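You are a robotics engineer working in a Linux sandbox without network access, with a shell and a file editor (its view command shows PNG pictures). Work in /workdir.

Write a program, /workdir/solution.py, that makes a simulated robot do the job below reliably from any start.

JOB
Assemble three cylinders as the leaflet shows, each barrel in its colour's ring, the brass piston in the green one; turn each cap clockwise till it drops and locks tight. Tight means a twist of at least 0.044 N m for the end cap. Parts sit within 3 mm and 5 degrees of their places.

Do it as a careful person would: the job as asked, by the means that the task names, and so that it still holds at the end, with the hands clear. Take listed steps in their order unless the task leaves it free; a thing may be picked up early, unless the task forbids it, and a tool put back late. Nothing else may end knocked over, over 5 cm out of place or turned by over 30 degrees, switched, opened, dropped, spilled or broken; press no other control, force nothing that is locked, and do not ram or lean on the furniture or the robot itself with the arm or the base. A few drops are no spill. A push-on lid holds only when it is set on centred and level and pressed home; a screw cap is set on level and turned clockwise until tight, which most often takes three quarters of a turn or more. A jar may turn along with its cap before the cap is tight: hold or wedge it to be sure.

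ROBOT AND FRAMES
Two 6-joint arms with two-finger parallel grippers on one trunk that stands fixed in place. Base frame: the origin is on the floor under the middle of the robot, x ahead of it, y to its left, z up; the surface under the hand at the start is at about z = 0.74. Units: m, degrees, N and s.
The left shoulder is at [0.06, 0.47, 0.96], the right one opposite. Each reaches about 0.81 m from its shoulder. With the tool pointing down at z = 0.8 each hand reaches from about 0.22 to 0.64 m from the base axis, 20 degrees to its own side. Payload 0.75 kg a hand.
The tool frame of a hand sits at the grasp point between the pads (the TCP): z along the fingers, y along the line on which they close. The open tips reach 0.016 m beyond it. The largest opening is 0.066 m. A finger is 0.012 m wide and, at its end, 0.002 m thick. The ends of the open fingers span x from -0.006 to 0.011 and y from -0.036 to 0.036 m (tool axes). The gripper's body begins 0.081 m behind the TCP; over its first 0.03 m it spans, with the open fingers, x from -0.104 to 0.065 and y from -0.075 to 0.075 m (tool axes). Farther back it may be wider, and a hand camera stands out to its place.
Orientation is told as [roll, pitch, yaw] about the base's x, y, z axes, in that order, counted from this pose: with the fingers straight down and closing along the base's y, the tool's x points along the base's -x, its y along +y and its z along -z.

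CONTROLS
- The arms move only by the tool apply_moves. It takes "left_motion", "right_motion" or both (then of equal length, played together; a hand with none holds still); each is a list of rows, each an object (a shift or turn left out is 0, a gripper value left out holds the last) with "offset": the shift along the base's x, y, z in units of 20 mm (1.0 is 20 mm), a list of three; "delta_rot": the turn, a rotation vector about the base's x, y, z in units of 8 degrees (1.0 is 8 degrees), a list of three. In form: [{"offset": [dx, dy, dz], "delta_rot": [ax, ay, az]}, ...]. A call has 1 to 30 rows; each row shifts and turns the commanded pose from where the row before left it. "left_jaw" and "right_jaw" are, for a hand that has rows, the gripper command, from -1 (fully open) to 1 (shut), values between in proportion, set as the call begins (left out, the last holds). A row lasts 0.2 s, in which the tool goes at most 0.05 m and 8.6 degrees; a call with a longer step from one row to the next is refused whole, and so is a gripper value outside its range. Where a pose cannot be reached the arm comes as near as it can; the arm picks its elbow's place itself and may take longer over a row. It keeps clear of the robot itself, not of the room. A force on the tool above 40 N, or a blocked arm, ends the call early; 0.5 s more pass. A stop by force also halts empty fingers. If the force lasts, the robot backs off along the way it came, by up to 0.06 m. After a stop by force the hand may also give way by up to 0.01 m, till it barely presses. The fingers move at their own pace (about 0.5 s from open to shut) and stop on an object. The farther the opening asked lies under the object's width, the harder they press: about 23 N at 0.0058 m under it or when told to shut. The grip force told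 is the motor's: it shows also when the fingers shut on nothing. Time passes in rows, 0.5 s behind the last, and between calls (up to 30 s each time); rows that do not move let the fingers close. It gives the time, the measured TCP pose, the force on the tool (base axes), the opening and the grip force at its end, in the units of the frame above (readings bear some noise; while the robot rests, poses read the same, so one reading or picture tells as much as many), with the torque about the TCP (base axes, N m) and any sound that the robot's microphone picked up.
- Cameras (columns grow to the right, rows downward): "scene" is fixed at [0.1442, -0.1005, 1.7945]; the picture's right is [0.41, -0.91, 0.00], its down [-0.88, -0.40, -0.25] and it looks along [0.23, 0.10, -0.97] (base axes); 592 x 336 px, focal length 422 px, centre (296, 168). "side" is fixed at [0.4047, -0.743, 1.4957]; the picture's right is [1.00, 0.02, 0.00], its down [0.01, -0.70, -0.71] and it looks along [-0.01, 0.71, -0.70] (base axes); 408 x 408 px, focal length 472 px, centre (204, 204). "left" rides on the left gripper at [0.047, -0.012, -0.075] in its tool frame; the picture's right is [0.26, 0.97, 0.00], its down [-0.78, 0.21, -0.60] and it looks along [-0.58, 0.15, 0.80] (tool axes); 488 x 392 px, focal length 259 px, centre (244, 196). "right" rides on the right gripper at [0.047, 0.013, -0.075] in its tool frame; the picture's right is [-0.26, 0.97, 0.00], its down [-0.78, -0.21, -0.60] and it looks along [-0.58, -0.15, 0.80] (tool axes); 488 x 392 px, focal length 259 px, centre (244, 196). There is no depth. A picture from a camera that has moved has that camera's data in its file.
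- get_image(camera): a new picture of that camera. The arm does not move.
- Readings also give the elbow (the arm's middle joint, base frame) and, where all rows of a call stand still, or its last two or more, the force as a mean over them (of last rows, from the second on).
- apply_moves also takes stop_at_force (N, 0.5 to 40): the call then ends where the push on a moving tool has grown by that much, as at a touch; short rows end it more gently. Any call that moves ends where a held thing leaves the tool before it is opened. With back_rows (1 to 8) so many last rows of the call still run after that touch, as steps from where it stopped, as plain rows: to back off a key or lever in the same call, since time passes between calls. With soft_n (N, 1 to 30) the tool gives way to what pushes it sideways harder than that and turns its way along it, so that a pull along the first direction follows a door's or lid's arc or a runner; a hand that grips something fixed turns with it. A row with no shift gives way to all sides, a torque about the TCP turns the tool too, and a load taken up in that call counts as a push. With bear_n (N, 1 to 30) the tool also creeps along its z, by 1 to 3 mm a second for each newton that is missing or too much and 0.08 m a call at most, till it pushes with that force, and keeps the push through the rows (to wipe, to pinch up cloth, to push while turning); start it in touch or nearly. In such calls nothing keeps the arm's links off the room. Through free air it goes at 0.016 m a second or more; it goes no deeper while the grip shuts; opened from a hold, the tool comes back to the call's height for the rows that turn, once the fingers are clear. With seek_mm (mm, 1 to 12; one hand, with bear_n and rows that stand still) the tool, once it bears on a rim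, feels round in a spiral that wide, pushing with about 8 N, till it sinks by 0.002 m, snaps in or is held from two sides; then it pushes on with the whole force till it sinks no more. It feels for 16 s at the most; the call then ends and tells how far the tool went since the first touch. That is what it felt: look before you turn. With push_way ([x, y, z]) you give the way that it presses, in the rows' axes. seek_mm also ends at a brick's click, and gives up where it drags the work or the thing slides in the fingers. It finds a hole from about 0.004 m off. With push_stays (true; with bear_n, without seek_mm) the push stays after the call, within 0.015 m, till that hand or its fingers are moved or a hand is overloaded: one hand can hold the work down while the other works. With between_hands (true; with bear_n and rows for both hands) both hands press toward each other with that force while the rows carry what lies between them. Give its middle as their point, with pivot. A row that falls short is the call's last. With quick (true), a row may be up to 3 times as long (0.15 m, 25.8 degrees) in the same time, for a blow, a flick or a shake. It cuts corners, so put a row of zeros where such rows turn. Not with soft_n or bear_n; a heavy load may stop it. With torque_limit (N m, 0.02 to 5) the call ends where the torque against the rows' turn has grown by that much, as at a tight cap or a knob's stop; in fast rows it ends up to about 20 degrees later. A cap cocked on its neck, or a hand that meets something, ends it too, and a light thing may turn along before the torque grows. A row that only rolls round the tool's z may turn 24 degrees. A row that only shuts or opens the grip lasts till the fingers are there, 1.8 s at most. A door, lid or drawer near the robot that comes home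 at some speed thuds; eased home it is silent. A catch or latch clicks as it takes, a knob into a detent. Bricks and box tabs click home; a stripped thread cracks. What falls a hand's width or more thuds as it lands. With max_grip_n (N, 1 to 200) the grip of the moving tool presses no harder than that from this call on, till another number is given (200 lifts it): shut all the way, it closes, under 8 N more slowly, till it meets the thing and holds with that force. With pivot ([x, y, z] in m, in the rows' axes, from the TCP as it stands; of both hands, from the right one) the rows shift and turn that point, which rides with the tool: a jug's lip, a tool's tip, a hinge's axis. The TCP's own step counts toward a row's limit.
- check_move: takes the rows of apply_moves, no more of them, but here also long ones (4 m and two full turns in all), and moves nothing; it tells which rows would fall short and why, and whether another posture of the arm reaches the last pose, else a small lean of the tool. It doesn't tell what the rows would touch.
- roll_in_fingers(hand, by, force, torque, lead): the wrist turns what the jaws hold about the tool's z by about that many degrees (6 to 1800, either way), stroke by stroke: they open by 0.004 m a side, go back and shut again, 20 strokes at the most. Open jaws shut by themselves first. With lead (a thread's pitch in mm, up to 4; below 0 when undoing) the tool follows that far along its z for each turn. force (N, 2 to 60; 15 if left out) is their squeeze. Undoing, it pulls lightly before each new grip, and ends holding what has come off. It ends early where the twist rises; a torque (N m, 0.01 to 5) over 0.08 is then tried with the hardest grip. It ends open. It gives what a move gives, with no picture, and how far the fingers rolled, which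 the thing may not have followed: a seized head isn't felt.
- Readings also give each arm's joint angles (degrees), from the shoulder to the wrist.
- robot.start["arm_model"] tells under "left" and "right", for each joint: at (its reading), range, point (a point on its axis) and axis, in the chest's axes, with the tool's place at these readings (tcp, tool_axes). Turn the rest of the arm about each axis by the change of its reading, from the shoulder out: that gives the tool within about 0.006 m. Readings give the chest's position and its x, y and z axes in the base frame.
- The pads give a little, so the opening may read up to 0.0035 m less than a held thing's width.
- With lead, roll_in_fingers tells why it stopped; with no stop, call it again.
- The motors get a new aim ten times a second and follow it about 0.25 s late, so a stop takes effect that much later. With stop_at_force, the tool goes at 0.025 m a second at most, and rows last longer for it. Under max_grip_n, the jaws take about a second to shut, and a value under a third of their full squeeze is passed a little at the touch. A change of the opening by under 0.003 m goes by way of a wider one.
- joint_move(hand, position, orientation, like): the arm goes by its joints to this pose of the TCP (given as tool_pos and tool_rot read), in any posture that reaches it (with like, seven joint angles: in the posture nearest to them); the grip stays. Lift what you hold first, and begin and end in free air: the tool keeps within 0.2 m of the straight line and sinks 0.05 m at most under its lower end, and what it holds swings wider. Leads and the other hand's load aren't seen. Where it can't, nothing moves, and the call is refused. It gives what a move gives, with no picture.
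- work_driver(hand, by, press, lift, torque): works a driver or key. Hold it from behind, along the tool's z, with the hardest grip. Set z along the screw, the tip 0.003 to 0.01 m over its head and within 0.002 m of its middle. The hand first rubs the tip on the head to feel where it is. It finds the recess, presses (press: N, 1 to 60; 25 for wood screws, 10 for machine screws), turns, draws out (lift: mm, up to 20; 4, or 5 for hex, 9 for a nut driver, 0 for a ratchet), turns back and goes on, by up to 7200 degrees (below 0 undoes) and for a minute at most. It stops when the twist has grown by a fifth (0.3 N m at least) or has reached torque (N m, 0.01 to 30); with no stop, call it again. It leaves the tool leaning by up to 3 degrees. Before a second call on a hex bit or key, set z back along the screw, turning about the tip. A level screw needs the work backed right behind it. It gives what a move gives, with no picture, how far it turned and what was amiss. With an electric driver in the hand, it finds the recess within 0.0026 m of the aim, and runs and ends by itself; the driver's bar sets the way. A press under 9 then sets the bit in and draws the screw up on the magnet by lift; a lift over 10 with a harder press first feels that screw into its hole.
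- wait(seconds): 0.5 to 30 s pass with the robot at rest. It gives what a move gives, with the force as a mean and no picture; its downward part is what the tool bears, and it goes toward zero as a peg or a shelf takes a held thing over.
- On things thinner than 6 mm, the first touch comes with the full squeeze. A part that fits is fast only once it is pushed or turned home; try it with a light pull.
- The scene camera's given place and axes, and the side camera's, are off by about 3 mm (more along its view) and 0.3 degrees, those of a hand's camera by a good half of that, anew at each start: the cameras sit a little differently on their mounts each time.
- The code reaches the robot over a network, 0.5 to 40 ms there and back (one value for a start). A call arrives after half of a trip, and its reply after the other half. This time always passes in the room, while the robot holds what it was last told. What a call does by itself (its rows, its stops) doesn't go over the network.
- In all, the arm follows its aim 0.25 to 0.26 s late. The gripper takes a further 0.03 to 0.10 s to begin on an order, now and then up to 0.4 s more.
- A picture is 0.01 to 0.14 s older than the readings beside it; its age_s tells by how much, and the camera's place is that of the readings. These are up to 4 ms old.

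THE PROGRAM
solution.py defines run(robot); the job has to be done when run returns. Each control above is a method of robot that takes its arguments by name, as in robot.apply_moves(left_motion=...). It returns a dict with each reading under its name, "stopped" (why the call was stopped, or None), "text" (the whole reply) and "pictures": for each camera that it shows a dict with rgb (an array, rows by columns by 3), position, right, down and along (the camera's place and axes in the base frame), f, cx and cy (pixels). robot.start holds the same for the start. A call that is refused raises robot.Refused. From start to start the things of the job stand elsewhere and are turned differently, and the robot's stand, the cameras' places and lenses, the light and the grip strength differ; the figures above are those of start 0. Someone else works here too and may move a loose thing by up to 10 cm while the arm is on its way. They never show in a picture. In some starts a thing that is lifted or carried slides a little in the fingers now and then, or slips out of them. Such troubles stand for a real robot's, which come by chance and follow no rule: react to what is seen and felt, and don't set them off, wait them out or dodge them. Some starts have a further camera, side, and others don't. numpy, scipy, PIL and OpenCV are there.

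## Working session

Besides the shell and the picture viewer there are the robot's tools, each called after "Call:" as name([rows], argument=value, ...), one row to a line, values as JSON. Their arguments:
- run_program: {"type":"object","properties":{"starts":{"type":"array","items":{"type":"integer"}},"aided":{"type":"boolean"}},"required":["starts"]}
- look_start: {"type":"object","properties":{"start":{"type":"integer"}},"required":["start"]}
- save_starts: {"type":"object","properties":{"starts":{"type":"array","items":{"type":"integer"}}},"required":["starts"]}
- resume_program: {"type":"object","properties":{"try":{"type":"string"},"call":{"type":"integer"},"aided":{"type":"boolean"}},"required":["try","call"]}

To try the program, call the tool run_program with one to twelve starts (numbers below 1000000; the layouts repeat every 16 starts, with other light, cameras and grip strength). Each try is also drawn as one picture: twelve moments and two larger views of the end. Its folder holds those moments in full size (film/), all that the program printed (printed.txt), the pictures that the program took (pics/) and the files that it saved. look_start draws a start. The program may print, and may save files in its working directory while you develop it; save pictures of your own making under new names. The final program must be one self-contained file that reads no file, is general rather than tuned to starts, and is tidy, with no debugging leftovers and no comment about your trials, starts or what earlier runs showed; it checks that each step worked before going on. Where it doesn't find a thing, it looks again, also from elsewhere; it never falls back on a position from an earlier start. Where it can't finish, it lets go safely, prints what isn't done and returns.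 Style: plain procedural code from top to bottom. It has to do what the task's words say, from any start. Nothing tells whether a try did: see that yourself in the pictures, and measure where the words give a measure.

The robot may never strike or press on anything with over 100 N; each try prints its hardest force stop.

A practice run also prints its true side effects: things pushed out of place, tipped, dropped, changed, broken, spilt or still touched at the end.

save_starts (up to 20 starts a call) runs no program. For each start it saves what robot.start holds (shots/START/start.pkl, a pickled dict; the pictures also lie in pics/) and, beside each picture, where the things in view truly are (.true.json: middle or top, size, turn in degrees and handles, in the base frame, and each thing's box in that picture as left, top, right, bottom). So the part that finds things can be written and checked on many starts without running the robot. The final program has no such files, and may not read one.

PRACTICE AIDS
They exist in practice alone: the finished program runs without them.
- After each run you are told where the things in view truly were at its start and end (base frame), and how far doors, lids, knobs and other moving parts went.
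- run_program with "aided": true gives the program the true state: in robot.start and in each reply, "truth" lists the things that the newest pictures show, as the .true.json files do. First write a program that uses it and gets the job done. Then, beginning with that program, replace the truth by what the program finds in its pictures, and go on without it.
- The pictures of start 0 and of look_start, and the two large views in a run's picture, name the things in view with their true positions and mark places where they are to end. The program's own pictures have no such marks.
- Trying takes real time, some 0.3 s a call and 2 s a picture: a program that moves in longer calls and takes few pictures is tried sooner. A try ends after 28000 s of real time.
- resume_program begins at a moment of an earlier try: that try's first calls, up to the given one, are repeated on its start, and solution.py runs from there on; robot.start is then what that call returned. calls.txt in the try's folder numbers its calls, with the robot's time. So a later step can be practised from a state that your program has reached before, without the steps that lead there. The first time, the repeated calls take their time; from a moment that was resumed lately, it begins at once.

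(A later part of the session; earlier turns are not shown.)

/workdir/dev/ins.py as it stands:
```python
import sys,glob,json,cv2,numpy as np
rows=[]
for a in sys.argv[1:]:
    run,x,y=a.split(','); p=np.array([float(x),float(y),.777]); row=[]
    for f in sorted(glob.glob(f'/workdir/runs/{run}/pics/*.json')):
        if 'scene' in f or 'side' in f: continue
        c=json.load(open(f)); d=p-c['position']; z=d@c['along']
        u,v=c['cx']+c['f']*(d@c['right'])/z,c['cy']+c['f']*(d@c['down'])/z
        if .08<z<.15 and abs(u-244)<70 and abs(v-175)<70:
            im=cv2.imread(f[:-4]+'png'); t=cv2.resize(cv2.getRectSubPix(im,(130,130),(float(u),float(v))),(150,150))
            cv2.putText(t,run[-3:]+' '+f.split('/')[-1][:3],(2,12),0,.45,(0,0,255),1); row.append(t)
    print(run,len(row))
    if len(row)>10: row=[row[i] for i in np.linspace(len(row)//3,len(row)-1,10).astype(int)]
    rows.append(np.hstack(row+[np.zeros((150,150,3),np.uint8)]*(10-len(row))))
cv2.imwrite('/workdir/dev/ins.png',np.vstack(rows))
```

View /workdir/dev/m5.png

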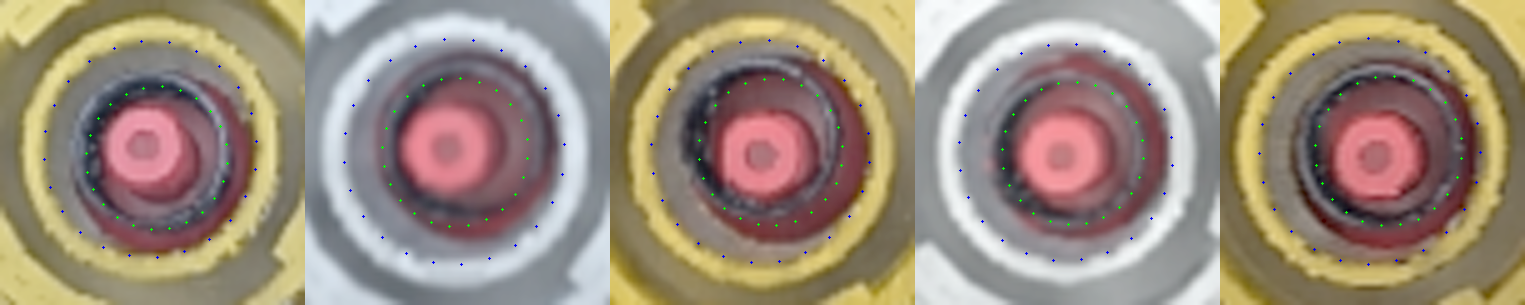

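Call:
run_program(starts=[40004,50005,60006,70007,120004,340005,560006,780007,900009,650001,430013,870010], aided=false)

```text
start 40004: the program ran to its end; ended at 957 s after 708 calls; force stops 0; side effects: none; picture: runs/047_start40004/film.png
truly, at the start (base frame, m): wide-bore barrel middle [0.533, -0.058, 0.752], turned 108.0 degrees; large piston middle [0.415, 0.05, 0.751], turned 60.0 degrees; coil spring middle [0.514, -0.135, 0.748], turned -40.0 degrees; narrow-bore barrel middle [0.38, 0.294, 0.752], turned -123.0 degrees; small piston middle [0.336, -0.002, 0.751], turned 100.0 degrees; coil spring middle [0.594, -0.172, 0.75], turned 30.0 degrees; wide-bore barrel middle [0.387, 0.206, 0.752], turned -31.0 degrees; large piston middle [0.419, -0.099, 0.751], turned 39.0 degrees; coil spring middle [0.293, -0.125, 0.748], turned -6.0 degrees; end cap middle [0.388, -0.167, 0.764], turned -76.0 degrees; end cap middle [0.403, -0.223, 0.764], turned -41.0 degrees; end cap middle [0.417, -0.279, 0.764], turned -6.0 degrees; cap stand middle [0.403, -0.223, 0.752], turned -76.0 degrees; small parts tray middle [0.528, -0.239, 0.744], turned -95.0 degrees
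truly, at the end (base frame, m): wide-bore barrel middle [0.471, 0.1, 0.766], turned 15.0 degrees; large piston middle [0.471, 0.1, 0.767], turned -77.0 degrees; coil spring middle [0.468, -0.061, 0.769], turned -165.0 degrees; narrow-bore barrel middle [0.47, 0.02, 0.766], turned -134.0 degrees; small piston middle [0.47, 0.02, 0.767], turned -21.0 degrees; wide-bore barrel middle [0.47, -0.06, 0.766], turned -45.0 degrees; large piston middle [0.469, -0.06, 0.767], turned -86.0 degrees; coil spring middle [0.473, 0.1, 0.769], turned -107.0 degrees; end cap middle [0.471, 0.1, 0.779], turned 15.0 degrees; end cap middle [0.47, -0.06, 0.779], turned -43.0 degrees; end cap middle [0.47, 0.02, 0.779], turned -14.0 degrees; black lead middle [0.378, -0.475, 0.743]; red tape gun middle [0.459, 0.519, 0.769], turned 10.0 degrees; black plug middle [0.505, -0.451, 0.746], turned -90.0 degrees; black plug middle [0.505, -0.499, 0.746], turned -90.0 degrees; blue lead middle [0.378, -0.625, 0.743]
truly, parts that move: brown carton right wall turns from 90 (shut) to 0 (open) degrees: 2 at the start, 2 to 2 on the way, 2 at the end; brown carton right bottom flap turns from 90 (shut) to 0 (open) degrees: -0 at the start, -0 to -0 on the way, -0 at the end; brown carton back bottom flap turns from 90 (shut) to 0 (open) degrees: 0 at the start, 0 to 0 on the way, 0 at the end

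start 50005: the program ran to its end; ended at 1248 s after 903 calls; force stops 0; side effects: none; picture: runs/047_start50005/film.png
truly, at the start (base frame, m): wide-bore barrel middle [0.343, 0.224, 0.752], turned -179.0 degrees; large piston middle [0.312, 0.042, 0.751], turned -76.0 degrees; coil spring middle [0.258, 0.035, 0.748], turned -170.0 degrees; narrow-bore barrel middle [0.268, -0.063, 0.752], turned 143.0 degrees; small piston middle [0.349, -0.025, 0.751], turned 125.0 degrees; coil spring middle [0.247, -0.256, 0.748], turned 125.0 degrees; wide-bore barrel middle [0.288, 0.156, 0.752], turned 125.0 degrees; large piston middle [0.467, 0.199, 0.751], turned -134.0 degrees; coil spring middle [0.296, -0.28, 0.748], turned -106.0 degrees; end cap middle [0.377, -0.173, 0.764], turned -101.0 degrees; end cap middle [0.366, -0.23, 0.764], turned -66.0 degrees; end cap middle [0.355, -0.287, 0.764], turned -31.0 degrees; cap stand middle [0.366, -0.23, 0.752], turned -101.0 degrees; small parts tray middle [0.47, -0.225, 0.744], turned -90.0 degrees; leaflet middle [0.703, 0.005, 0.873], turned -94.0 degrees; black plug middle [0.455, -0.451, 0.746], turned -90.0 degrees
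truly, at the end (base frame, m): wide-bore barrel middle [0.42, 0.1, 0.766], turned 91.0 degrees; large piston middle [0.42, -0.06, 0.767], turned 135.0 degrees; coil spring middle [0.419, 0.101, 0.769], turned 89.0 degrees; narrow-bore barrel middle [0.42, 0.02, 0.766], turned 112.0 degrees; small piston middle [0.42, 0.02, 0.767], turned -4.0 degrees; coil spring middle [0.42, 0.02, 0.769], turned -130.0 degrees; wide-bore barrel middle [0.42, -0.06, 0.766], turned 141.0 degrees; large piston middle [0.421, 0.1, 0.767], turned 62.0 degrees; coil spring middle [0.42, -0.062, 0.769], turned 68.0 degrees; end cap middle [0.42, 0.1, 0.779], turned -148.0 degrees; end cap middle [0.42, -0.06, 0.779], turned 37.0 degrees; end cap middle [0.42, 0.02, 0.779], turned -13.0 degrees; red tape gun middle [0.409, 0.519, 0.769], turned 10.0 degrees; black lead middle [0.328, -0.475, 0.743]; black plug middle [0.455, -0.451, 0.746], turned -90.0 degrees; black plug middle [0.455, -0.499, 0.746], turned -90.0 degrees

start 60006: the program ran to its end; ended at 899 s after 694 calls; force stops 0; side effects: none; picture: runs/047_start60006/film.png
truly, at the start (base frame, m): wide-bore barrel middle [0.586, -0.059, 0.752], turned 178.0 degrees; large piston middle [0.525, -0.108, 0.751], turned 75.0 degrees; coil spring middle [0.41, 0.045, 0.748], turned 141.0 degrees; narrow-bore barrel middle [0.308, -0.073, 0.752], turned -87.0 degrees; small piston middle [0.387, -0.298, 0.751], turned 52.0 degrees; coil spring middle [0.418, -0.175, 0.748], turned 9.0 degrees; wide-bore barrel middle [0.351, 0.045, 0.752], turned -71.0 degrees; large piston middle [0.723, -0.351, 0.751], turned -25.0 degrees; coil spring middle [0.419, -0.212, 0.748], turned 40.0 degrees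; end cap middle [0.324, -0.173, 0.764], turned -101.0 degrees; end cap middle [0.313, -0.23, 0.764], turned -66.0 degrees; end cap middle [0.302, -0.287, 0.764], turned -31.0 degrees; cap stand middle [0.313, -0.23, 0.752], turned -101.0 degrees; small parts tray middle [0.52, -0.325, 0.744], turned -90.0 degrees
truly, at the end (base frame, m): wide-bore barrel middle [0.469, 0.0, 0.766], turned 145.0 degrees; large piston middle [0.47, -0.001, 0.767], turned 31.0 degrees; coil spring middle [0.471, -0.08, 0.769], turned -7.0 degrees; narrow-bore barrel middle [0.47, -0.08, 0.766], turned 34.0 degrees; small piston middle [0.47, -0.079, 0.767], turned -122.0 degrees; coil spring middle [0.471, -0.161, 0.769], turned -126.0 degrees; wide-bore barrel middle [0.47, -0.16, 0.766], turned 138.0 degrees; large piston middle [0.47, -0.16, 0.767], turned -130.0 degrees; end cap middle [0.469, 0.0, 0.779], turned 29.0 degrees; end cap middle [0.47, -0.16, 0.779], turned 138.0 degrees; end cap middle [0.47, -0.08, 0.779], turned 32.0 degrees; red tape gun middle [0.459, 0.419, 0.769], turned 10.0 degrees; black lead middle [0.378, -0.575, 0.743]; black plug middle [0.505, -0.551, 0.746], turned -90.0 degrees; small parts tray middle [0.52, -0.325, 0.744], turned -90.0 degrees; black plug middle [0.505, -0.599, 0.746], turned -90.0 degrees
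truly, parts that move: brown carton right wall turns from 90 (shut) to 0 (open) degrees: 2 at the start, 2 to 2 on the way, 2 at the end; brown carton right bottom flap turns from 90 (shut) to 0 (open) degrees: -0 at the start, -0 to -0 on the way, -0 at the end; brown carton back bottom flap turns from 90 (shut) to 0 (open) degrees: 0 at the start, 0 to 0 on the way, 0 at the end; brown carton back wall turns from 90 (shut) to 0 (open) degrees: 178 at the start, 178 to 178 on the way, 178 at the end; brown carton back top flap turns from 90 (shut) to 0 (open) degrees: 0 at the start, 0 to 0 on the way, 0 at the end

start 70007: the program ran to its end; ended at 898 s after 665 calls; force stops 0; side effects: none; picture: runs/047_start70007/film.png
truly, at the start (base frame, m): wide-bore barrel middle [0.445, 0.066, 0.752], turned 87.0 degrees; large piston middle [0.193, -0.32, 0.751], turned -65.0 degrees; narrow-bore barrel middle [0.305, -0.033, 0.752], turned 53.0 degrees; small piston middle [0.42, -0.236, 0.751], turned 70.0 degrees; coil spring middle [0.473, -0.068, 0.748], turned -165.0 degrees; wide-bore barrel middle [0.306, 0.093, 0.752], turned 38.0 degrees; large piston middle [0.26, -0.227, 0.751], turned -28.0 degrees; coil spring middle [0.558, -0.381, 0.748], turned 85.0 degrees; end cap middle [0.271, -0.33, 0.764], turned -93.0 degrees; end cap middle [0.268, -0.388, 0.764], turned -58.0 degrees; end cap middle [0.265, -0.446, 0.764], turned -23.0 degrees; small parts tray middle [0.42, -0.375, 0.744], turned -90.0 degrees; cap stand middle [0.268, -0.388, 0.752], turned -93.0 degrees; red tape gun middle [0.359, 0.369, 0.769], turned 10.0 degrees; leaflet middle [0.649, -0.101, 0.873], turned -107.0 degrees
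truly, at the end (base frame, m): wide-bore barrel middle [0.37, -0.05, 0.766], turned -61.0 degrees; large piston middle [0.37, -0.21, 0.767], turned -153.0 degrees; narrow-bore barrel middle [0.37, -0.13, 0.766], turned -81.0 degrees; wide-bore barrel middle [0.37, -0.21, 0.766], turned -88.0 degrees; end cap middle [0.37, -0.13, 0.779], turned 142.0 degrees; end cap middle [0.37, -0.05, 0.779], turned 178.0 degrees; end cap middle [0.37, -0.21, 0.779], turned -86.0 degrees; red tape gun middle [0.359, 0.369, 0.769], turned 10.0 degrees; small parts tray middle [0.42, -0.375, 0.744], turned -90.0 degrees; cap stand middle [0.268, -0.388, 0.752], turned -93.0 degrees; black plug middle [0.405, -0.601, 0.746], turned -90.0 degrees; brown carton back wall middle [0.345, 0.635, 0.751], turned to 178.0 degrees (shut 90.0, open 0.0); brown carton back top flap middle [0.431, 0.635, 0.751], turned to 0.0 degrees (shut 90.0, open 0.0); black lead middle [0.278, -0.625, 0.743]; black plug middle [0.405, -0.649, 0.746], turned -90.0 degrees; brown carton back bottom flap middle [0.259, 0.635, 0.751], turned to 0.0 degrees (shut 90.0, open 0.0)
truly, parts that move: brown carton right top flap turns from 90 (shut) to 0 (open) degrees: -0 at the start, -0 to -0 on the way, -0 at the end; brown carton back wall turns from 90 (shut) to 0 (open) degrees: 178 at the start, 178 to 178 on the way, 178 at the end; brown carton back top flap turns from 90 (shut) to 0 (open) degrees: 0 at the start, 0 to 0 on the way, 0 at the end; brown carton right wall turns from 90 (shut) to 0 (open) degrees: 2 at the start, 2 to 2 on the way, 2 at the end; brown carton back bottom flap turns from 90 (shut) to 0 (open) degrees: 0 at the start, 0 to 0 on the way, 0 at the end

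start 120004: the program ran to its end; ended at 969 s after 698 calls; force stops 0; side effects: none; picture: runs/047_start120004/film.png
truly, at the start (base frame, m): wide-bore barrel middle [0.533, -0.058, 0.752], turned 108.0 degrees; large piston middle [0.415, 0.05, 0.751], turned 60.0 degrees; coil spring middle [0.514, -0.135, 0.748], turned -40.0 degrees; narrow-bore barrel middle [0.38, 0.294, 0.752], turned -123.0 degrees; small piston middle [0.336, -0.002, 0.751], turned 100.0 degrees; wide-bore barrel middle [0.387, 0.206, 0.752], turned -31.0 degrees; large piston middle [0.419, -0.099, 0.751], turned 39.0 degrees; coil spring middle [0.293, -0.125, 0.748], turned -6.0 degrees; end cap middle [0.389, -0.167, 0.764], turned -76.0 degrees; end cap middle [0.403, -0.223, 0.764], turned -41.0 degrees; end cap middle [0.417, -0.279, 0.764], turned -6.0 degrees; cap stand middle [0.403, -0.223, 0.752], turned -76.0 degrees; small parts tray middle [0.528, -0.239, 0.744], turned -95.0 degrees
truly, at the end (base frame, m): wide-bore barrel middle [0.47, 0.1, 0.766], turned 21.0 degrees; large piston middle [0.469, 0.1, 0.767], turned -84.0 degrees; coil spring middle [0.47, 0.02, 0.769], turned -173.0 degrees; narrow-bore barrel middle [0.47, 0.02, 0.766], turned -124.0 degrees; small piston middle [0.47, 0.02, 0.767], turned -14.0 degrees; coil spring middle [0.468, -0.061, 0.769], turned -73.0 degrees; wide-bore barrel middle [0.47, -0.06, 0.766], turned -46.0 degrees; large piston middle [0.469, -0.06, 0.767], turned -88.0 degrees; coil spring middle [0.467, 0.1, 0.769], turned -123.0 degrees; end cap middle [0.47, 0.02, 0.779], turned -118.0 degrees; end cap middle [0.47, 0.1, 0.779], turned 21.0 degrees; end cap middle [0.47, -0.06, 0.779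], turned 77.0 degrees; black lead middle [0.378, -0.475, 0.743]; red tape gun middle [0.459, 0.519, 0.769], turned 10.0 degrees; black plug middle [0.505, -0.451, 0.746], turned -90.0 degrees; black plug middle [0.505, -0.499, 0.746], turned -90.0 degrees
truly, parts that move: brown carton right wall turns from 90 (shut) to 0 (open) degrees: 2 at the start, 2 to 2 on the way, 2 at the end; brown carton right bottom flap turns from 90 (shut) to 0 (open) degrees: -0 at the start, -0 to -0 on the way, -0 at the end; brown carton back bottom flap turns from 90 (shut) to 0 (open) degrees: 0 at the start, 0 to 0 on the way, 0 at the end

start 340005: the program ran to its end; ended at 922 s after 676 calls; force stops 0; side effects: none; picture: runs/047_start340005/film.png
truly, at the start (base frame, m): wide-bore barrel middle [0.343, 0.224, 0.752], turned -179.0 degrees; large piston middle [0.312, 0.042, 0.751], turned -76.0 degrees; coil spring middle [0.258, 0.035, 0.748], turned -170.0 degrees; narrow-bore barrel middle [0.268, -0.063, 0.752], turned 143.0 degrees; small piston middle [0.349, -0.025, 0.751], turned 125.0 degrees; coil spring middle [0.247, -0.256, 0.748], turned 125.0 degrees; wide-bore barrel middle [0.288, 0.156, 0.752], turned 125.0 degrees; large piston middle [0.467, 0.199, 0.751], turned -134.0 degrees; coil spring middle [0.296, -0.28, 0.748], turned -106.0 degrees; end cap middle [0.377, -0.173, 0.764], turned -101.0 degrees; end cap middle [0.366, -0.23, 0.764], turned -66.0 degrees; end cap middle [0.355, -0.287, 0.764], turned -31.0 degrees; cap stand middle [0.366, -0.23, 0.752], turned -101.0 degrees; small parts tray middle [0.47, -0.225, 0.744], turned -90.0 degrees; leaflet middle [0.703, 0.005, 0.873], turned -94.0 degrees
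truly, at the end (base frame, m): wide-bore barrel middle [0.42, 0.1, 0.766], turned 92.0 degrees; large piston middle [0.42, -0.06, 0.767], turned 132.0 degrees; coil spring middle [0.418, 0.1, 0.769], turned 88.0 degrees; narrow-bore barrel middle [0.42, 0.02, 0.766], turned 117.0 degrees; small piston middle [0.42, 0.02, 0.767], turned 2.0 degrees; coil spring middle [0.42, 0.02, 0.769], turned -114.0 degrees; wide-bore barrel middle [0.419, -0.06, 0.766], turned 141.0 degrees; large piston middle [0.42, 0.1, 0.767], turned 55.0 degrees; coil spring middle [0.421, -0.06, 0.769], turned 68.0 degrees; end cap middle [0.42, 0.1, 0.779], turned -141.0 degrees; end cap middle [0.419, -0.06, 0.779], turned 138.0 degrees; end cap middle [0.42, 0.02, 0.779], turned -25.0 degrees; red tape gun middle [0.409, 0.519, 0.769], turned 10.0 degrees; black lead middle [0.328, -0.475, 0.743]; black plug middle [0.455, -0.451, 0.746], turned -90.0 degrees; black plug middle [0.455, -0.499, 0.746], turned -90.0 degrees
truly, parts that move: brown carton right wall turns from 90 (shut) to 0 (open) degrees: 2 at the start, 2 to 2 on the way, 2 at the end

start 560006: the program ran to its end; ended at 936 s after 682 calls; force stops 0; side effects: none; picture: runs/047_start560006/film.png
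truly, at the start (base frame, m): wide-bore barrel middle [0.586, -0.059, 0.752], turned 178.0 degrees; large piston middle [0.525, -0.108, 0.751], turned 75.0 degrees; coil spring middle [0.41, 0.045, 0.748], turned 141.0 degrees; narrow-bore barrel middle [0.308, -0.072, 0.752], turned -87.0 degrees; small piston middle [0.387, -0.297, 0.751], turned 52.0 degrees; coil spring middle [0.419, -0.175, 0.748], turned 9.0 degrees; wide-bore barrel middle [0.351, 0.045, 0.752], turned -71.0 degrees; large piston middle [0.723, -0.351, 0.751], turned -25.0 degrees; coil spring middle [0.419, -0.212, 0.748], turned 40.0 degrees; end cap middle [0.324, -0.173, 0.764], turned -101.0 degrees; end cap middle [0.313, -0.23, 0.764], turned -66.0 degrees; end cap middle [0.302, -0.287, 0.764], turned -31.0 degrees; small parts tray middle [0.52, -0.325, 0.744], turned -90.0 degrees; cap stand middle [0.313, -0.23, 0.752], turned -101.0 degrees; black plug middle [0.505, -0.551, 0.746], turned -90.0 degrees; black lead middle [0.378, -0.575, 0.743]
truly, at the end (base frame, m): wide-bore barrel middle [0.47, 0.0, 0.766], turned 167.0 degrees; large piston middle [0.47, -0.001, 0.767], turned 58.0 degrees; narrow-bore barrel middle [0.47, -0.08, 0.766], turned 33.0 degrees; small piston middle [0.469, -0.08, 0.767], turned -126.0 degrees; coil spring middle [0.469, -0.08, 0.769], turned -97.0 degrees; wide-bore barrel middle [0.47, -0.16, 0.766], turned 133.0 degrees; large piston middle [0.47, -0.16, 0.767], turned -123.0 degrees; coil spring middle [0.47, -0.16, 0.769], turned -151.0 degrees; end cap middle [0.47, 0.0, 0.779], turned -60.0 degrees; end cap middle [0.47, -0.16, 0.779], turned 133.0 degrees; end cap middle [0.47, -0.08, 0.779], turned 43.0 degrees; red tape gun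 middle [0.459, 0.419, 0.769], turned 10.0 degrees; black lead middle [0.378, -0.575, 0.743]; black plug middle [0.505, -0.551, 0.746], turned -90.0 degrees; small parts tray middle [0.52, -0.325, 0.744], turned -90.0 degrees; black plug middle [0.505, -0.599, 0.746], turned -90.0 degrees
truly, parts that move: brown carton right bottom flap turns from 90 (shut) to 0 (open) degrees: -0 at the start, -0 to -0 on the way, -0 at the end; brown carton right wall turns from 90 (shut) to 0 (open) degrees: 2 at the start, 2 to 2 on the way, 2 at the end; brown carton back bottom flap turns from 90 (shut) to 0 (open) degrees: 0 at the start, 0 to 0 on the way, 0 at the end; brown carton back wall turns from 90 (shut) to 0 (open) degrees: 178 at the start, 178 to 178 on the way, 178 at the end; brown carton back top flap turns from 90 (shut) to 0 (open) degrees: 0 at the start, 0 to 0 on the way, 0 at the end

start 780007: the program ran to its end; ended at 867 s after 618 calls; force stops 0; side effects: none; picture: runs/047_start780007/film.png
truly, at the start (base frame, m): wide-bore barrel middle [0.445, 0.066, 0.752], turned 87.0 degrees; large piston middle [0.193, -0.32, 0.751], turned -65.0 degrees; coil spring middle [0.261, -0.139, 0.748], turned 90.0 degrees; narrow-bore barrel middle [0.305, -0.033, 0.752], turned 53.0 degrees; small piston middle [0.42, -0.236, 0.751], turned 70.0 degrees; coil spring middle [0.473, -0.068, 0.748], turned -165.0 degrees; wide-bore barrel middle [0.306, 0.093, 0.752], turned 38.0 degrees; large piston middle [0.26, -0.227, 0.751], turned -28.0 degrees; coil spring middle [0.558, -0.381, 0.748], turned 85.0 degrees; end cap middle [0.271, -0.33, 0.764], turned -93.0 degrees; end cap middle [0.268, -0.388, 0.764], turned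 -58.0 degrees; end cap middle [0.265, -0.446, 0.764], turned -23.0 degrees; cap stand middle [0.268, -0.388, 0.752], turned -93.0 degrees; small parts tray middle [0.42, -0.375, 0.744], turned -90.0 degrees; leaflet middle [0.649, -0.101, 0.873], turned -107.0 degrees; red tape gun middle [0.359, 0.369, 0.769], turned 10.0 degrees
truly, at the end (base frame, m): wide-bore barrel middle [0.369, -0.05, 0.766], turned -58.0 degrees; narrow-bore barrel middle [0.37, -0.13, 0.766], turned -87.0 degrees; wide-bore barrel middle [0.37, -0.21, 0.766], turned -84.0 degrees; end cap middle [0.369, -0.05, 0.779], turned -177.0 degrees; end cap middle [0.37, -0.13, 0.779], turned 149.0 degrees; end cap middle [0.37, -0.21, 0.779], turned -77.0 degrees; red tape gun middle [0.359, 0.369, 0.769], turned 10.0 degrees; small parts tray middle [0.42, -0.375, 0.744], turned -90.0 degrees; cap stand middle [0.267, -0.388, 0.752], turned -92.0 degrees; black plug middle [0.405, -0.601, 0.746], turned -90.0 degrees; black lead middle [0.278, -0.625, 0.743]; black plug middle [0.405, -0.649, 0.746], turned -90.0 degrees; blue plug middle [0.405, -0.751, 0.746], turned -90.0 degrees
truly, parts that move: brown carton right wall turns from 90 (shut) to 0 (open) degrees: 2 at the start, 2 to 2 on the way, 2 at the end; brown carton right top flap turns from 90 (shut) to 0 (open) degrees: -0 at the start, -0 to -0 on the way, -0 at the end; brown carton back wall turns from 90 (shut) to 0 (open) degrees: 178 at the start, 178 to 178 on the way, 178 at the end; brown carton back top flap turns from 90 (shut) to 0 (open) degrees: 0 at the start, 0 to 0 on the way, 0 at the end; brown carton back bottom flap turns from 90 (shut) to 0 (open) degrees: 0 at the start, 0 to 0 on the way, 0 at the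 end

start 900009: the program ran to its end; ended at 927 s after 706 calls; force stops 0; side effects: none; picture: runs/047_start900009/film.png
truly, at the start (base frame, m): wide-bore barrel middle [0.598, 0.338, 0.752], turned -121.0 degrees; large piston middle [0.293, -0.039, 0.751], turned -56.0 degrees; coil spring middle [0.392, -0.13, 0.748], turned 160.0 degrees; narrow-bore barrel middle [0.36, -0.017, 0.752], turned -39.0 degrees; small piston middle [0.566, -0.073, 0.751], turned -62.0 degrees; coil spring middle [0.54, -0.029, 0.748], turned -175.0 degrees; wide-bore barrel middle [0.381, 0.094, 0.752], turned -7.0 degrees; large piston middle [0.449, -0.17, 0.754], turned -148.0 degrees; coil spring middle [0.59, -0.147, 0.748], turned 107.0 degrees; end cap middle [0.364, -0.19, 0.764], turned -114.0 degrees; end cap middle [0.341, -0.243, 0.764], turned -79.0 degrees; end cap middle [0.318, -0.297, 0.764], turned -44.0 degrees; cap stand middle [0.341, -0.243, 0.752], turned -114.0 degrees; small parts tray middle [0.52, -0.275, 0.744], turned -90.0 degrees; red tape gun middle [0.459, 0.469, 0.769], turned 10.0 degrees; leaflet middle [0.731, -0.134, 0.873], turned -95.0 degrees
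truly, at the end (base frame, m): wide-bore barrel middle [0.47, 0.05, 0.766], turned 76.0 degrees; large piston middle [0.469, 0.05, 0.767], turned 172.0 degrees; coil spring middle [0.47, -0.11, 0.769], turned 92.0 degrees; narrow-bore barrel middle [0.47, -0.031, 0.766], turned -147.0 degrees; small piston middle [0.47, -0.03, 0.767], turned -152.0 degrees; coil spring middle [0.469, -0.031, 0.769], turned 97.0 degrees; wide-bore barrel middle [0.47, -0.11, 0.766], turned -142.0 degrees; large piston middle [0.47, -0.109, 0.767], turned 84.0 degrees; coil spring middle [0.468, 0.051, 0.769], turned -25.0 degrees; end cap middle [0.47, 0.05, 0.779], turned -163.0 degrees; end cap middle [0.47, -0.031, 0.779], turned 91.0 degrees; end cap middle [0.47, -0.11, 0.779], turned 102.0 degrees; red tape gun middle [0.459, 0.469, 0.769], turned 10.0 degrees; black lead middle [0.378, -0.525, 0.743]; black plug middle [0.505, -0.501, 0.746], turned -90.0 degrees; black plug middle [0.505, -0.549, 0.746], turned -90.0 degrees
truly, parts that move: brown carton right bottom flap turns from 90 (shut) to 0 (open) degrees: -0 at the start, -0 to -0 on the way, -0 at the end; brown carton back bottom flap turns from 90 (shut) to 0 (open) degrees: 0 at the start, 0 to 0 on the way, 0 at the end; brown carton back wall turns from 90 (shut) to 0 (open) degrees: 178 at the start, 178 to 178 on the way, 178 at the end

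start 650001: the program ran to its end; ended at 1079 s after 801 calls; force stops 0; side effects: none; picture: runs/047_start650001/film.png
truly, at the start (base frame, m): wide-bore barrel middle [0.451, -0.089, 0.752], turned -165.0 degrees; large piston middle [0.382, -0.148, 0.751], turned 88.0 degrees; coil spring middle [0.585, 0.034, 0.748], turned -6.0 degrees; narrow-bore barrel middle [0.381, 0.039, 0.752], turned -120.0 degrees; small piston middle [0.734, -0.235, 0.751], turned 76.0 degrees; coil spring middle [0.5, -0.217, 0.75], turned -150.0 degrees; wide-bore barrel middle [0.42, 0.206, 0.752], turned 21.0 degrees; large piston middle [0.439, 0.032, 0.751], turned 10.0 degrees; coil spring middle [0.363, -0.276, 0.748], turned -123.0 degrees; end cap middle [0.433, -0.232, 0.764], turned -91.0 degrees; end cap middle [0.432, -0.29, 0.764], turned -56.0 degrees; end cap middle [0.431, -0.348, 0.764], turned -21.0 degrees; cap stand middle [0.432, -0.29, 0.752], turned -91.0 degrees; small parts tray middle [0.57, -0.325, 0.744], turned -90.0 degrees; black lead middle [0.428, -0.575, 0.743]
truly, at the end (base frame, m): wide-bore barrel middle [0.52, -0.001, 0.766], turned -160.0 degrees; large piston middle [0.519, -0.159, 0.767], turned -104.0 degrees; coil spring middle [0.52, -0.159, 0.769], turned -153.0 degrees; narrow-bore barrel middle [0.52, -0.08, 0.766], turned 88.0 degrees; small piston middle [0.52, -0.08, 0.767], turned -86.0 degrees; coil spring middle [0.519, -0.08, 0.769], turned 74.0 degrees; wide-bore barrel middle [0.519, -0.16, 0.766], turned 100.0 degrees; large piston middle [0.52, -0.001, 0.767], turned -19.0 degrees; coil spring middle [0.519, -0.001, 0.769], turned 46.0 degrees; end cap middle [0.519, -0.16, 0.779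], turned 102.0 degrees; end cap middle [0.52, -0.001, 0.779], turned 82.0 degrees; end cap middle [0.52, -0.08, 0.779], turned -34.0 degrees; red tape gun middle [0.509, 0.419, 0.769], turned 10.0 degrees; cap stand middle [0.431, -0.291, 0.752], turned -90.0 degrees; black lead middle [0.428, -0.575, 0.743]; black plug middle [0.555, -0.551, 0.746], turned -90.0 degrees
truly, parts that move: brown carton right wall turns from 90 (shut) to 0 (open) degrees: 2 at the start, 2 to 2 on the way, 2 at the end; brown carton right bottom flap turns from 90 (shut) to 0 (open) degrees: -0 at the start, -0 to -0 on the way, -0 at the end; brown carton back bottom flap turns from 90 (shut) to 0 (open) degrees: 0 at the start, 0 to 0 on the way, 0 at the end

start 430013: the program ran to its end; ended at 936 s after 697 calls; force stops 0; side effects: none; picture: runs/047_start430013/film.png
truly, at the start (base frame, m): wide-bore barrel middle [0.36, 0.049, 0.752], turned 174.0 degrees; large piston middle [0.419, -0.09, 0.751], turned -153.0 degrees; coil spring middle [0.334, -0.228, 0.748], turned 120.0 degrees; narrow-bore barrel middle [0.556, 0.323, 0.752], turned 10.0 degrees; small piston middle [0.573, -0.01, 0.751], turned 113.0 degrees; coil spring middle [0.698, -0.237, 0.748], turned 75.0 degrees; wide-bore barrel middle [0.332, -0.114, 0.752], turned -168.0 degrees; large piston middle [0.545, -0.055, 0.751], turned 132.0 degrees; coil spring middle [0.607, -0.07, 0.748], turned -156.0 degrees; end cap middle [0.4, -0.221, 0.764], turned -93.0 degrees; end cap middle [0.398, -0.279, 0.764], turned -58.0 degrees; end cap middle [0.395, -0.337, 0.764], turned -23.0 degrees; cap stand middle [0.398, -0.279, 0.752], turned -93.0 degrees; small parts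 tray middle [0.52, -0.275, 0.744], turned -90.0 degrees
truly, at the end (base frame, m): wide-bore barrel middle [0.47, 0.05, 0.766], turned 109.0 degrees; large piston middle [0.47, -0.11, 0.767], turned 68.0 degrees; coil spring middle [0.469, 0.049, 0.769], turned -137.0 degrees; narrow-bore barrel middle [0.47, -0.031, 0.766], turned -47.0 degrees; small piston middle [0.47, -0.031, 0.767], turned -8.0 degrees; coil spring middle [0.47, -0.031, 0.769], turned 6.0 degrees; wide-bore barrel middle [0.47, -0.11, 0.766], turned 117.0 degrees; large piston middle [0.469, 0.05, 0.767], turned -7.0 degrees; coil spring middle [0.468, -0.11, 0.769], turned 94.0 degrees; end cap middle [0.47, 0.05, 0.779], turned -133.0 degrees; end cap middle [0.47, -0.031, 0.779], turned -43.0 degrees; end cap middle [0.47, -0.11, 0.779], turned 120.0 degrees; red tape gun middle [0.459, 0.469, 0.769], turned 10.0 degrees; black lead middle [0.378, -0.525, 0.743]; black plug middle [0.505, -0.501, 0.746], turned -90.0 degrees; cap stand middle [0.394, -0.281, 0.752], turned -93.0 degrees
truly, parts that move: brown carton back bottom flap turns from 90 (shut) to 0 (open) degrees: 0 at the start, 0 to 0 on the way, 0 at the end; brown carton back wall turns from 90 (shut) to 0 (open) degrees: 178 at the start, 178 to 178 on the way, 178 at the end; brown carton right bottom flap turns from 90 (shut) to 0 (open) degrees: -0 at the start, -0 to -0 on the way, -0 at the end

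start 870010: the program ran to its end; ended at 921 s after 689 calls; force stops 0; side effects: none; picture: runs/047_start870010/film.png
truly, at the start (base frame, m): wide-bore barrel middle [0.537, 0.06, 0.752], turned 130.0 degrees; large piston middle [0.415, -0.14, 0.751], turned 113.0 degrees; coil spring middle [0.589, -0.24, 0.748], turned 28.0 degrees; narrow-bore barrel middle [0.372, 0.158, 0.752], turned -30.0 degrees; small piston middle [0.327, -0.111, 0.751], turned -144.0 degrees; coil spring middle [0.691, -0.235, 0.748], turned 41.0 degrees; wide-bore barrel middle [0.316, -0.06, 0.752], turned -8.0 degrees; large piston middle [0.517, -0.163, 0.751], turned -164.0 degrees; coil spring middle [0.545, -0.082, 0.748], turned 59.0 degrees; end cap middle [0.364, -0.197, 0.764], turned -110.0 degrees; end cap middle [0.344, -0.251, 0.764], turned -75.0 degrees; end cap middle [0.324, -0.306, 0.764], turned -40.0 degrees; cap stand middle [0.344, -0.251, 0.752], turned -110.0 degrees; small parts tray middle [0.52, -0.275, 0.744], turned -90.0 degrees; leaflet middle [0.73, 0.042, 0.873], turned -87.0 degrees; black lead middle [0.378, -0.525, 0.743]
truly, at the end (base frame, m): wide-bore barrel middle [0.471, 0.05, 0.766], turned 1.0 degrees; large piston middle [0.47, -0.109, 0.767], turned -21.0 degrees; coil spring middle [0.469, -0.03, 0.769], turned -52.0 degrees; narrow-bore barrel middle [0.47, -0.03, 0.766], turned 83.0 degrees; small piston middle [0.47, -0.031, 0.767], turned -158.0 degrees; coil spring middle [0.469, -0.108, 0.769], turned -46.0 degrees; wide-bore barrel middle [0.47, -0.11, 0.766], turned -95.0 degrees; large piston middle [0.47, 0.05, 0.767], turned 131.0 degrees; coil spring middle [0.469, 0.051, 0.769],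 turned -49.0 degrees; end cap middle [0.47, -0.11, 0.779], turned 141.0 degrees; end cap middle [0.47, -0.03, 0.779], turned -41.0 degrees; end cap middle [0.471, 0.05, 0.779], turned -114.0 degrees; red tape gun middle [0.459, 0.469, 0.769], turned 10.0 degrees; black lead middle [0.378, -0.525, 0.743]; black plug middle [0.505, -0.501, 0.746], turned -90.0 degrees; black plug middle [0.505, -0.549, 0.746], turned -90.0 degrees
truly, parts that move: brown carton right bottom flap turns from 90 (shut) to 0 (open) degrees: -0 at the start, -0 to -0 on the way, -0 at the end
```

```bash
cd /workdir; cat runs/047_*/printed.txt | head; cat dev/t65.py; cat build.py; ls dev/*.py | tr '\n' ' '; ls -d runs/04[0-5]* runs/03[3-9]* | sed 's/_start.*//' | uniq -c; ls runs/045_start20008; python3 dev/ins.py 047_start40004,0.47,0.02 047_start60006,0.47,0.0 047_start560006,0.47,0.0 047_start70007,0.37,-0.05 047_start70007,0.37,-0.13 047_start70007,0.37,-0.21 047_start780007,0.37,-0.05 047_start780007,0.37,-0.13 047_start780007,0.37,-0.21
```

```text
from L import *
# last true height and tilt of each part in each ring
want={'barrel':.766,'piston':.767,'spring':.769,'cap':.779}
for d in sorted(sum([glob.glob('/workdir/runs/%s*'%a) for a in sys.argv[1:]],[])):
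    r=d.split('/')[-1]; D=load(r); jig=[n for n in D['notes'] if n['tag']=='mat'][0]['jig'][:2,3]
    c=np.array([round((jig[0]-.02)/.05)*.05+.02,round((jig[1]-.02)/.05)*.05+.02]); last={}
    for l in D['log']:
        for t in ([] if isinstance(l[2],str) else l[2].get('truth',[])):
            for dy in (.08,0,-.08):
                o=length(t['centre'][:2]-c-(0,dy))
                if t['name'].split()[-1] in want and o<.02: last[dy,t['name'].split()[-1]]=(o,t['centre'][2],t['tilt'])
    bad=[(k,v) for k,v in last.items() if abs(v[1]-want[k[1]])>1e-4 or v[2]>1 or v[0]>.0026]
    print(r[9:],len(last),'%.1f'%(1000*max(v[0] for v in last.values())),bad or '',end=' | ')
import sys,glob,re
# build.py [exp/file.py | dev | final] [out]
mode=sys.argv[1]; out=sys.argv[2] if len(sys.argv)>2 else 'solution.py'
src=''.join(open(f).read() for f in sorted(glob.glob('/workdir/lib/*.py')))
if mode=='final': src=''.join(l for l in src.splitlines(True) if not l.rstrip().endswith('#D'))
else:
    if mode!='dev': src+='\n\n'+open(mode).read()
    src+=open('/workdir/dev/devwrap.py').read()
compile(src,out,'exec'); open(out,'w').write(src)
dev/L.py dev/base0.py dev/bias.py dev/devwrap.py dev/ed.py dev/fitjig.py dev/ins.py dev/jt.py dev/layouts.py dev/lint.py dev/lw.py dev/m.py dev/mont.py dev/pk.py dev/plot.py dev/rect.py dev/show.py dev/sm.py dev/t1.py dev/t10.py dev/t11.py dev/t12.py dev/t13.py dev/t14.py dev/t15.py dev/t16.py dev/t17.py dev/t18.py dev/t19.py dev/t2.py dev/t20.py dev/t21.py dev/t22.py dev/t23.py dev/t24.py dev/t25.py dev/t26.py dev/t27.py dev/t28.py dev/t29.py dev/t3.py dev/t30.py dev/t31.py dev/t32.py dev/t33.py dev/t34.py dev/t35.py dev/t36.py dev/t37.py dev/t38.py dev/t39.py dev/t4.py dev/t40.py dev/t41.py dev/t41b.py dev/t42.py dev/t43.py dev/t44.py dev/t45.py dev/t46.py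 dev/t47.py dev/t48.py dev/t5.py dev/t50.py dev/t51.py dev/t52.py dev/t53.py dev/t54.py dev/t55.py dev/t56.py dev/t57.py dev/t58.py dev/t59.py dev/t6.py dev/t60.py dev/t61.py dev/t62.py dev/t63.py dev/t64.py dev/t65.py dev/t66.py dev/t67.py dev/t7.py dev/t8.py dev/t9.py dev/tr.py dev/tt.py dev/vis0.py dev/vs.py       8 runs/033
      9 runs/034
      4 runs/035
      4 runs/036
     12 runs/037
      1 runs/038
      1 runs/039
     12 runs/040
     12 runs/041
     12 runs/042
     12 runs/043
      1 runs/044
     12 runs/045
calls.txt
dbg.txt
film
film.png
log.pkl
pics
printed.txt
solution.py
047_start40004 12
047_start60006 15
047_start560006 14
047_start70007 17
047_start70007 13
047_start70007 16
047_start780007 17
047_start780007 15
047_start780007 15
```

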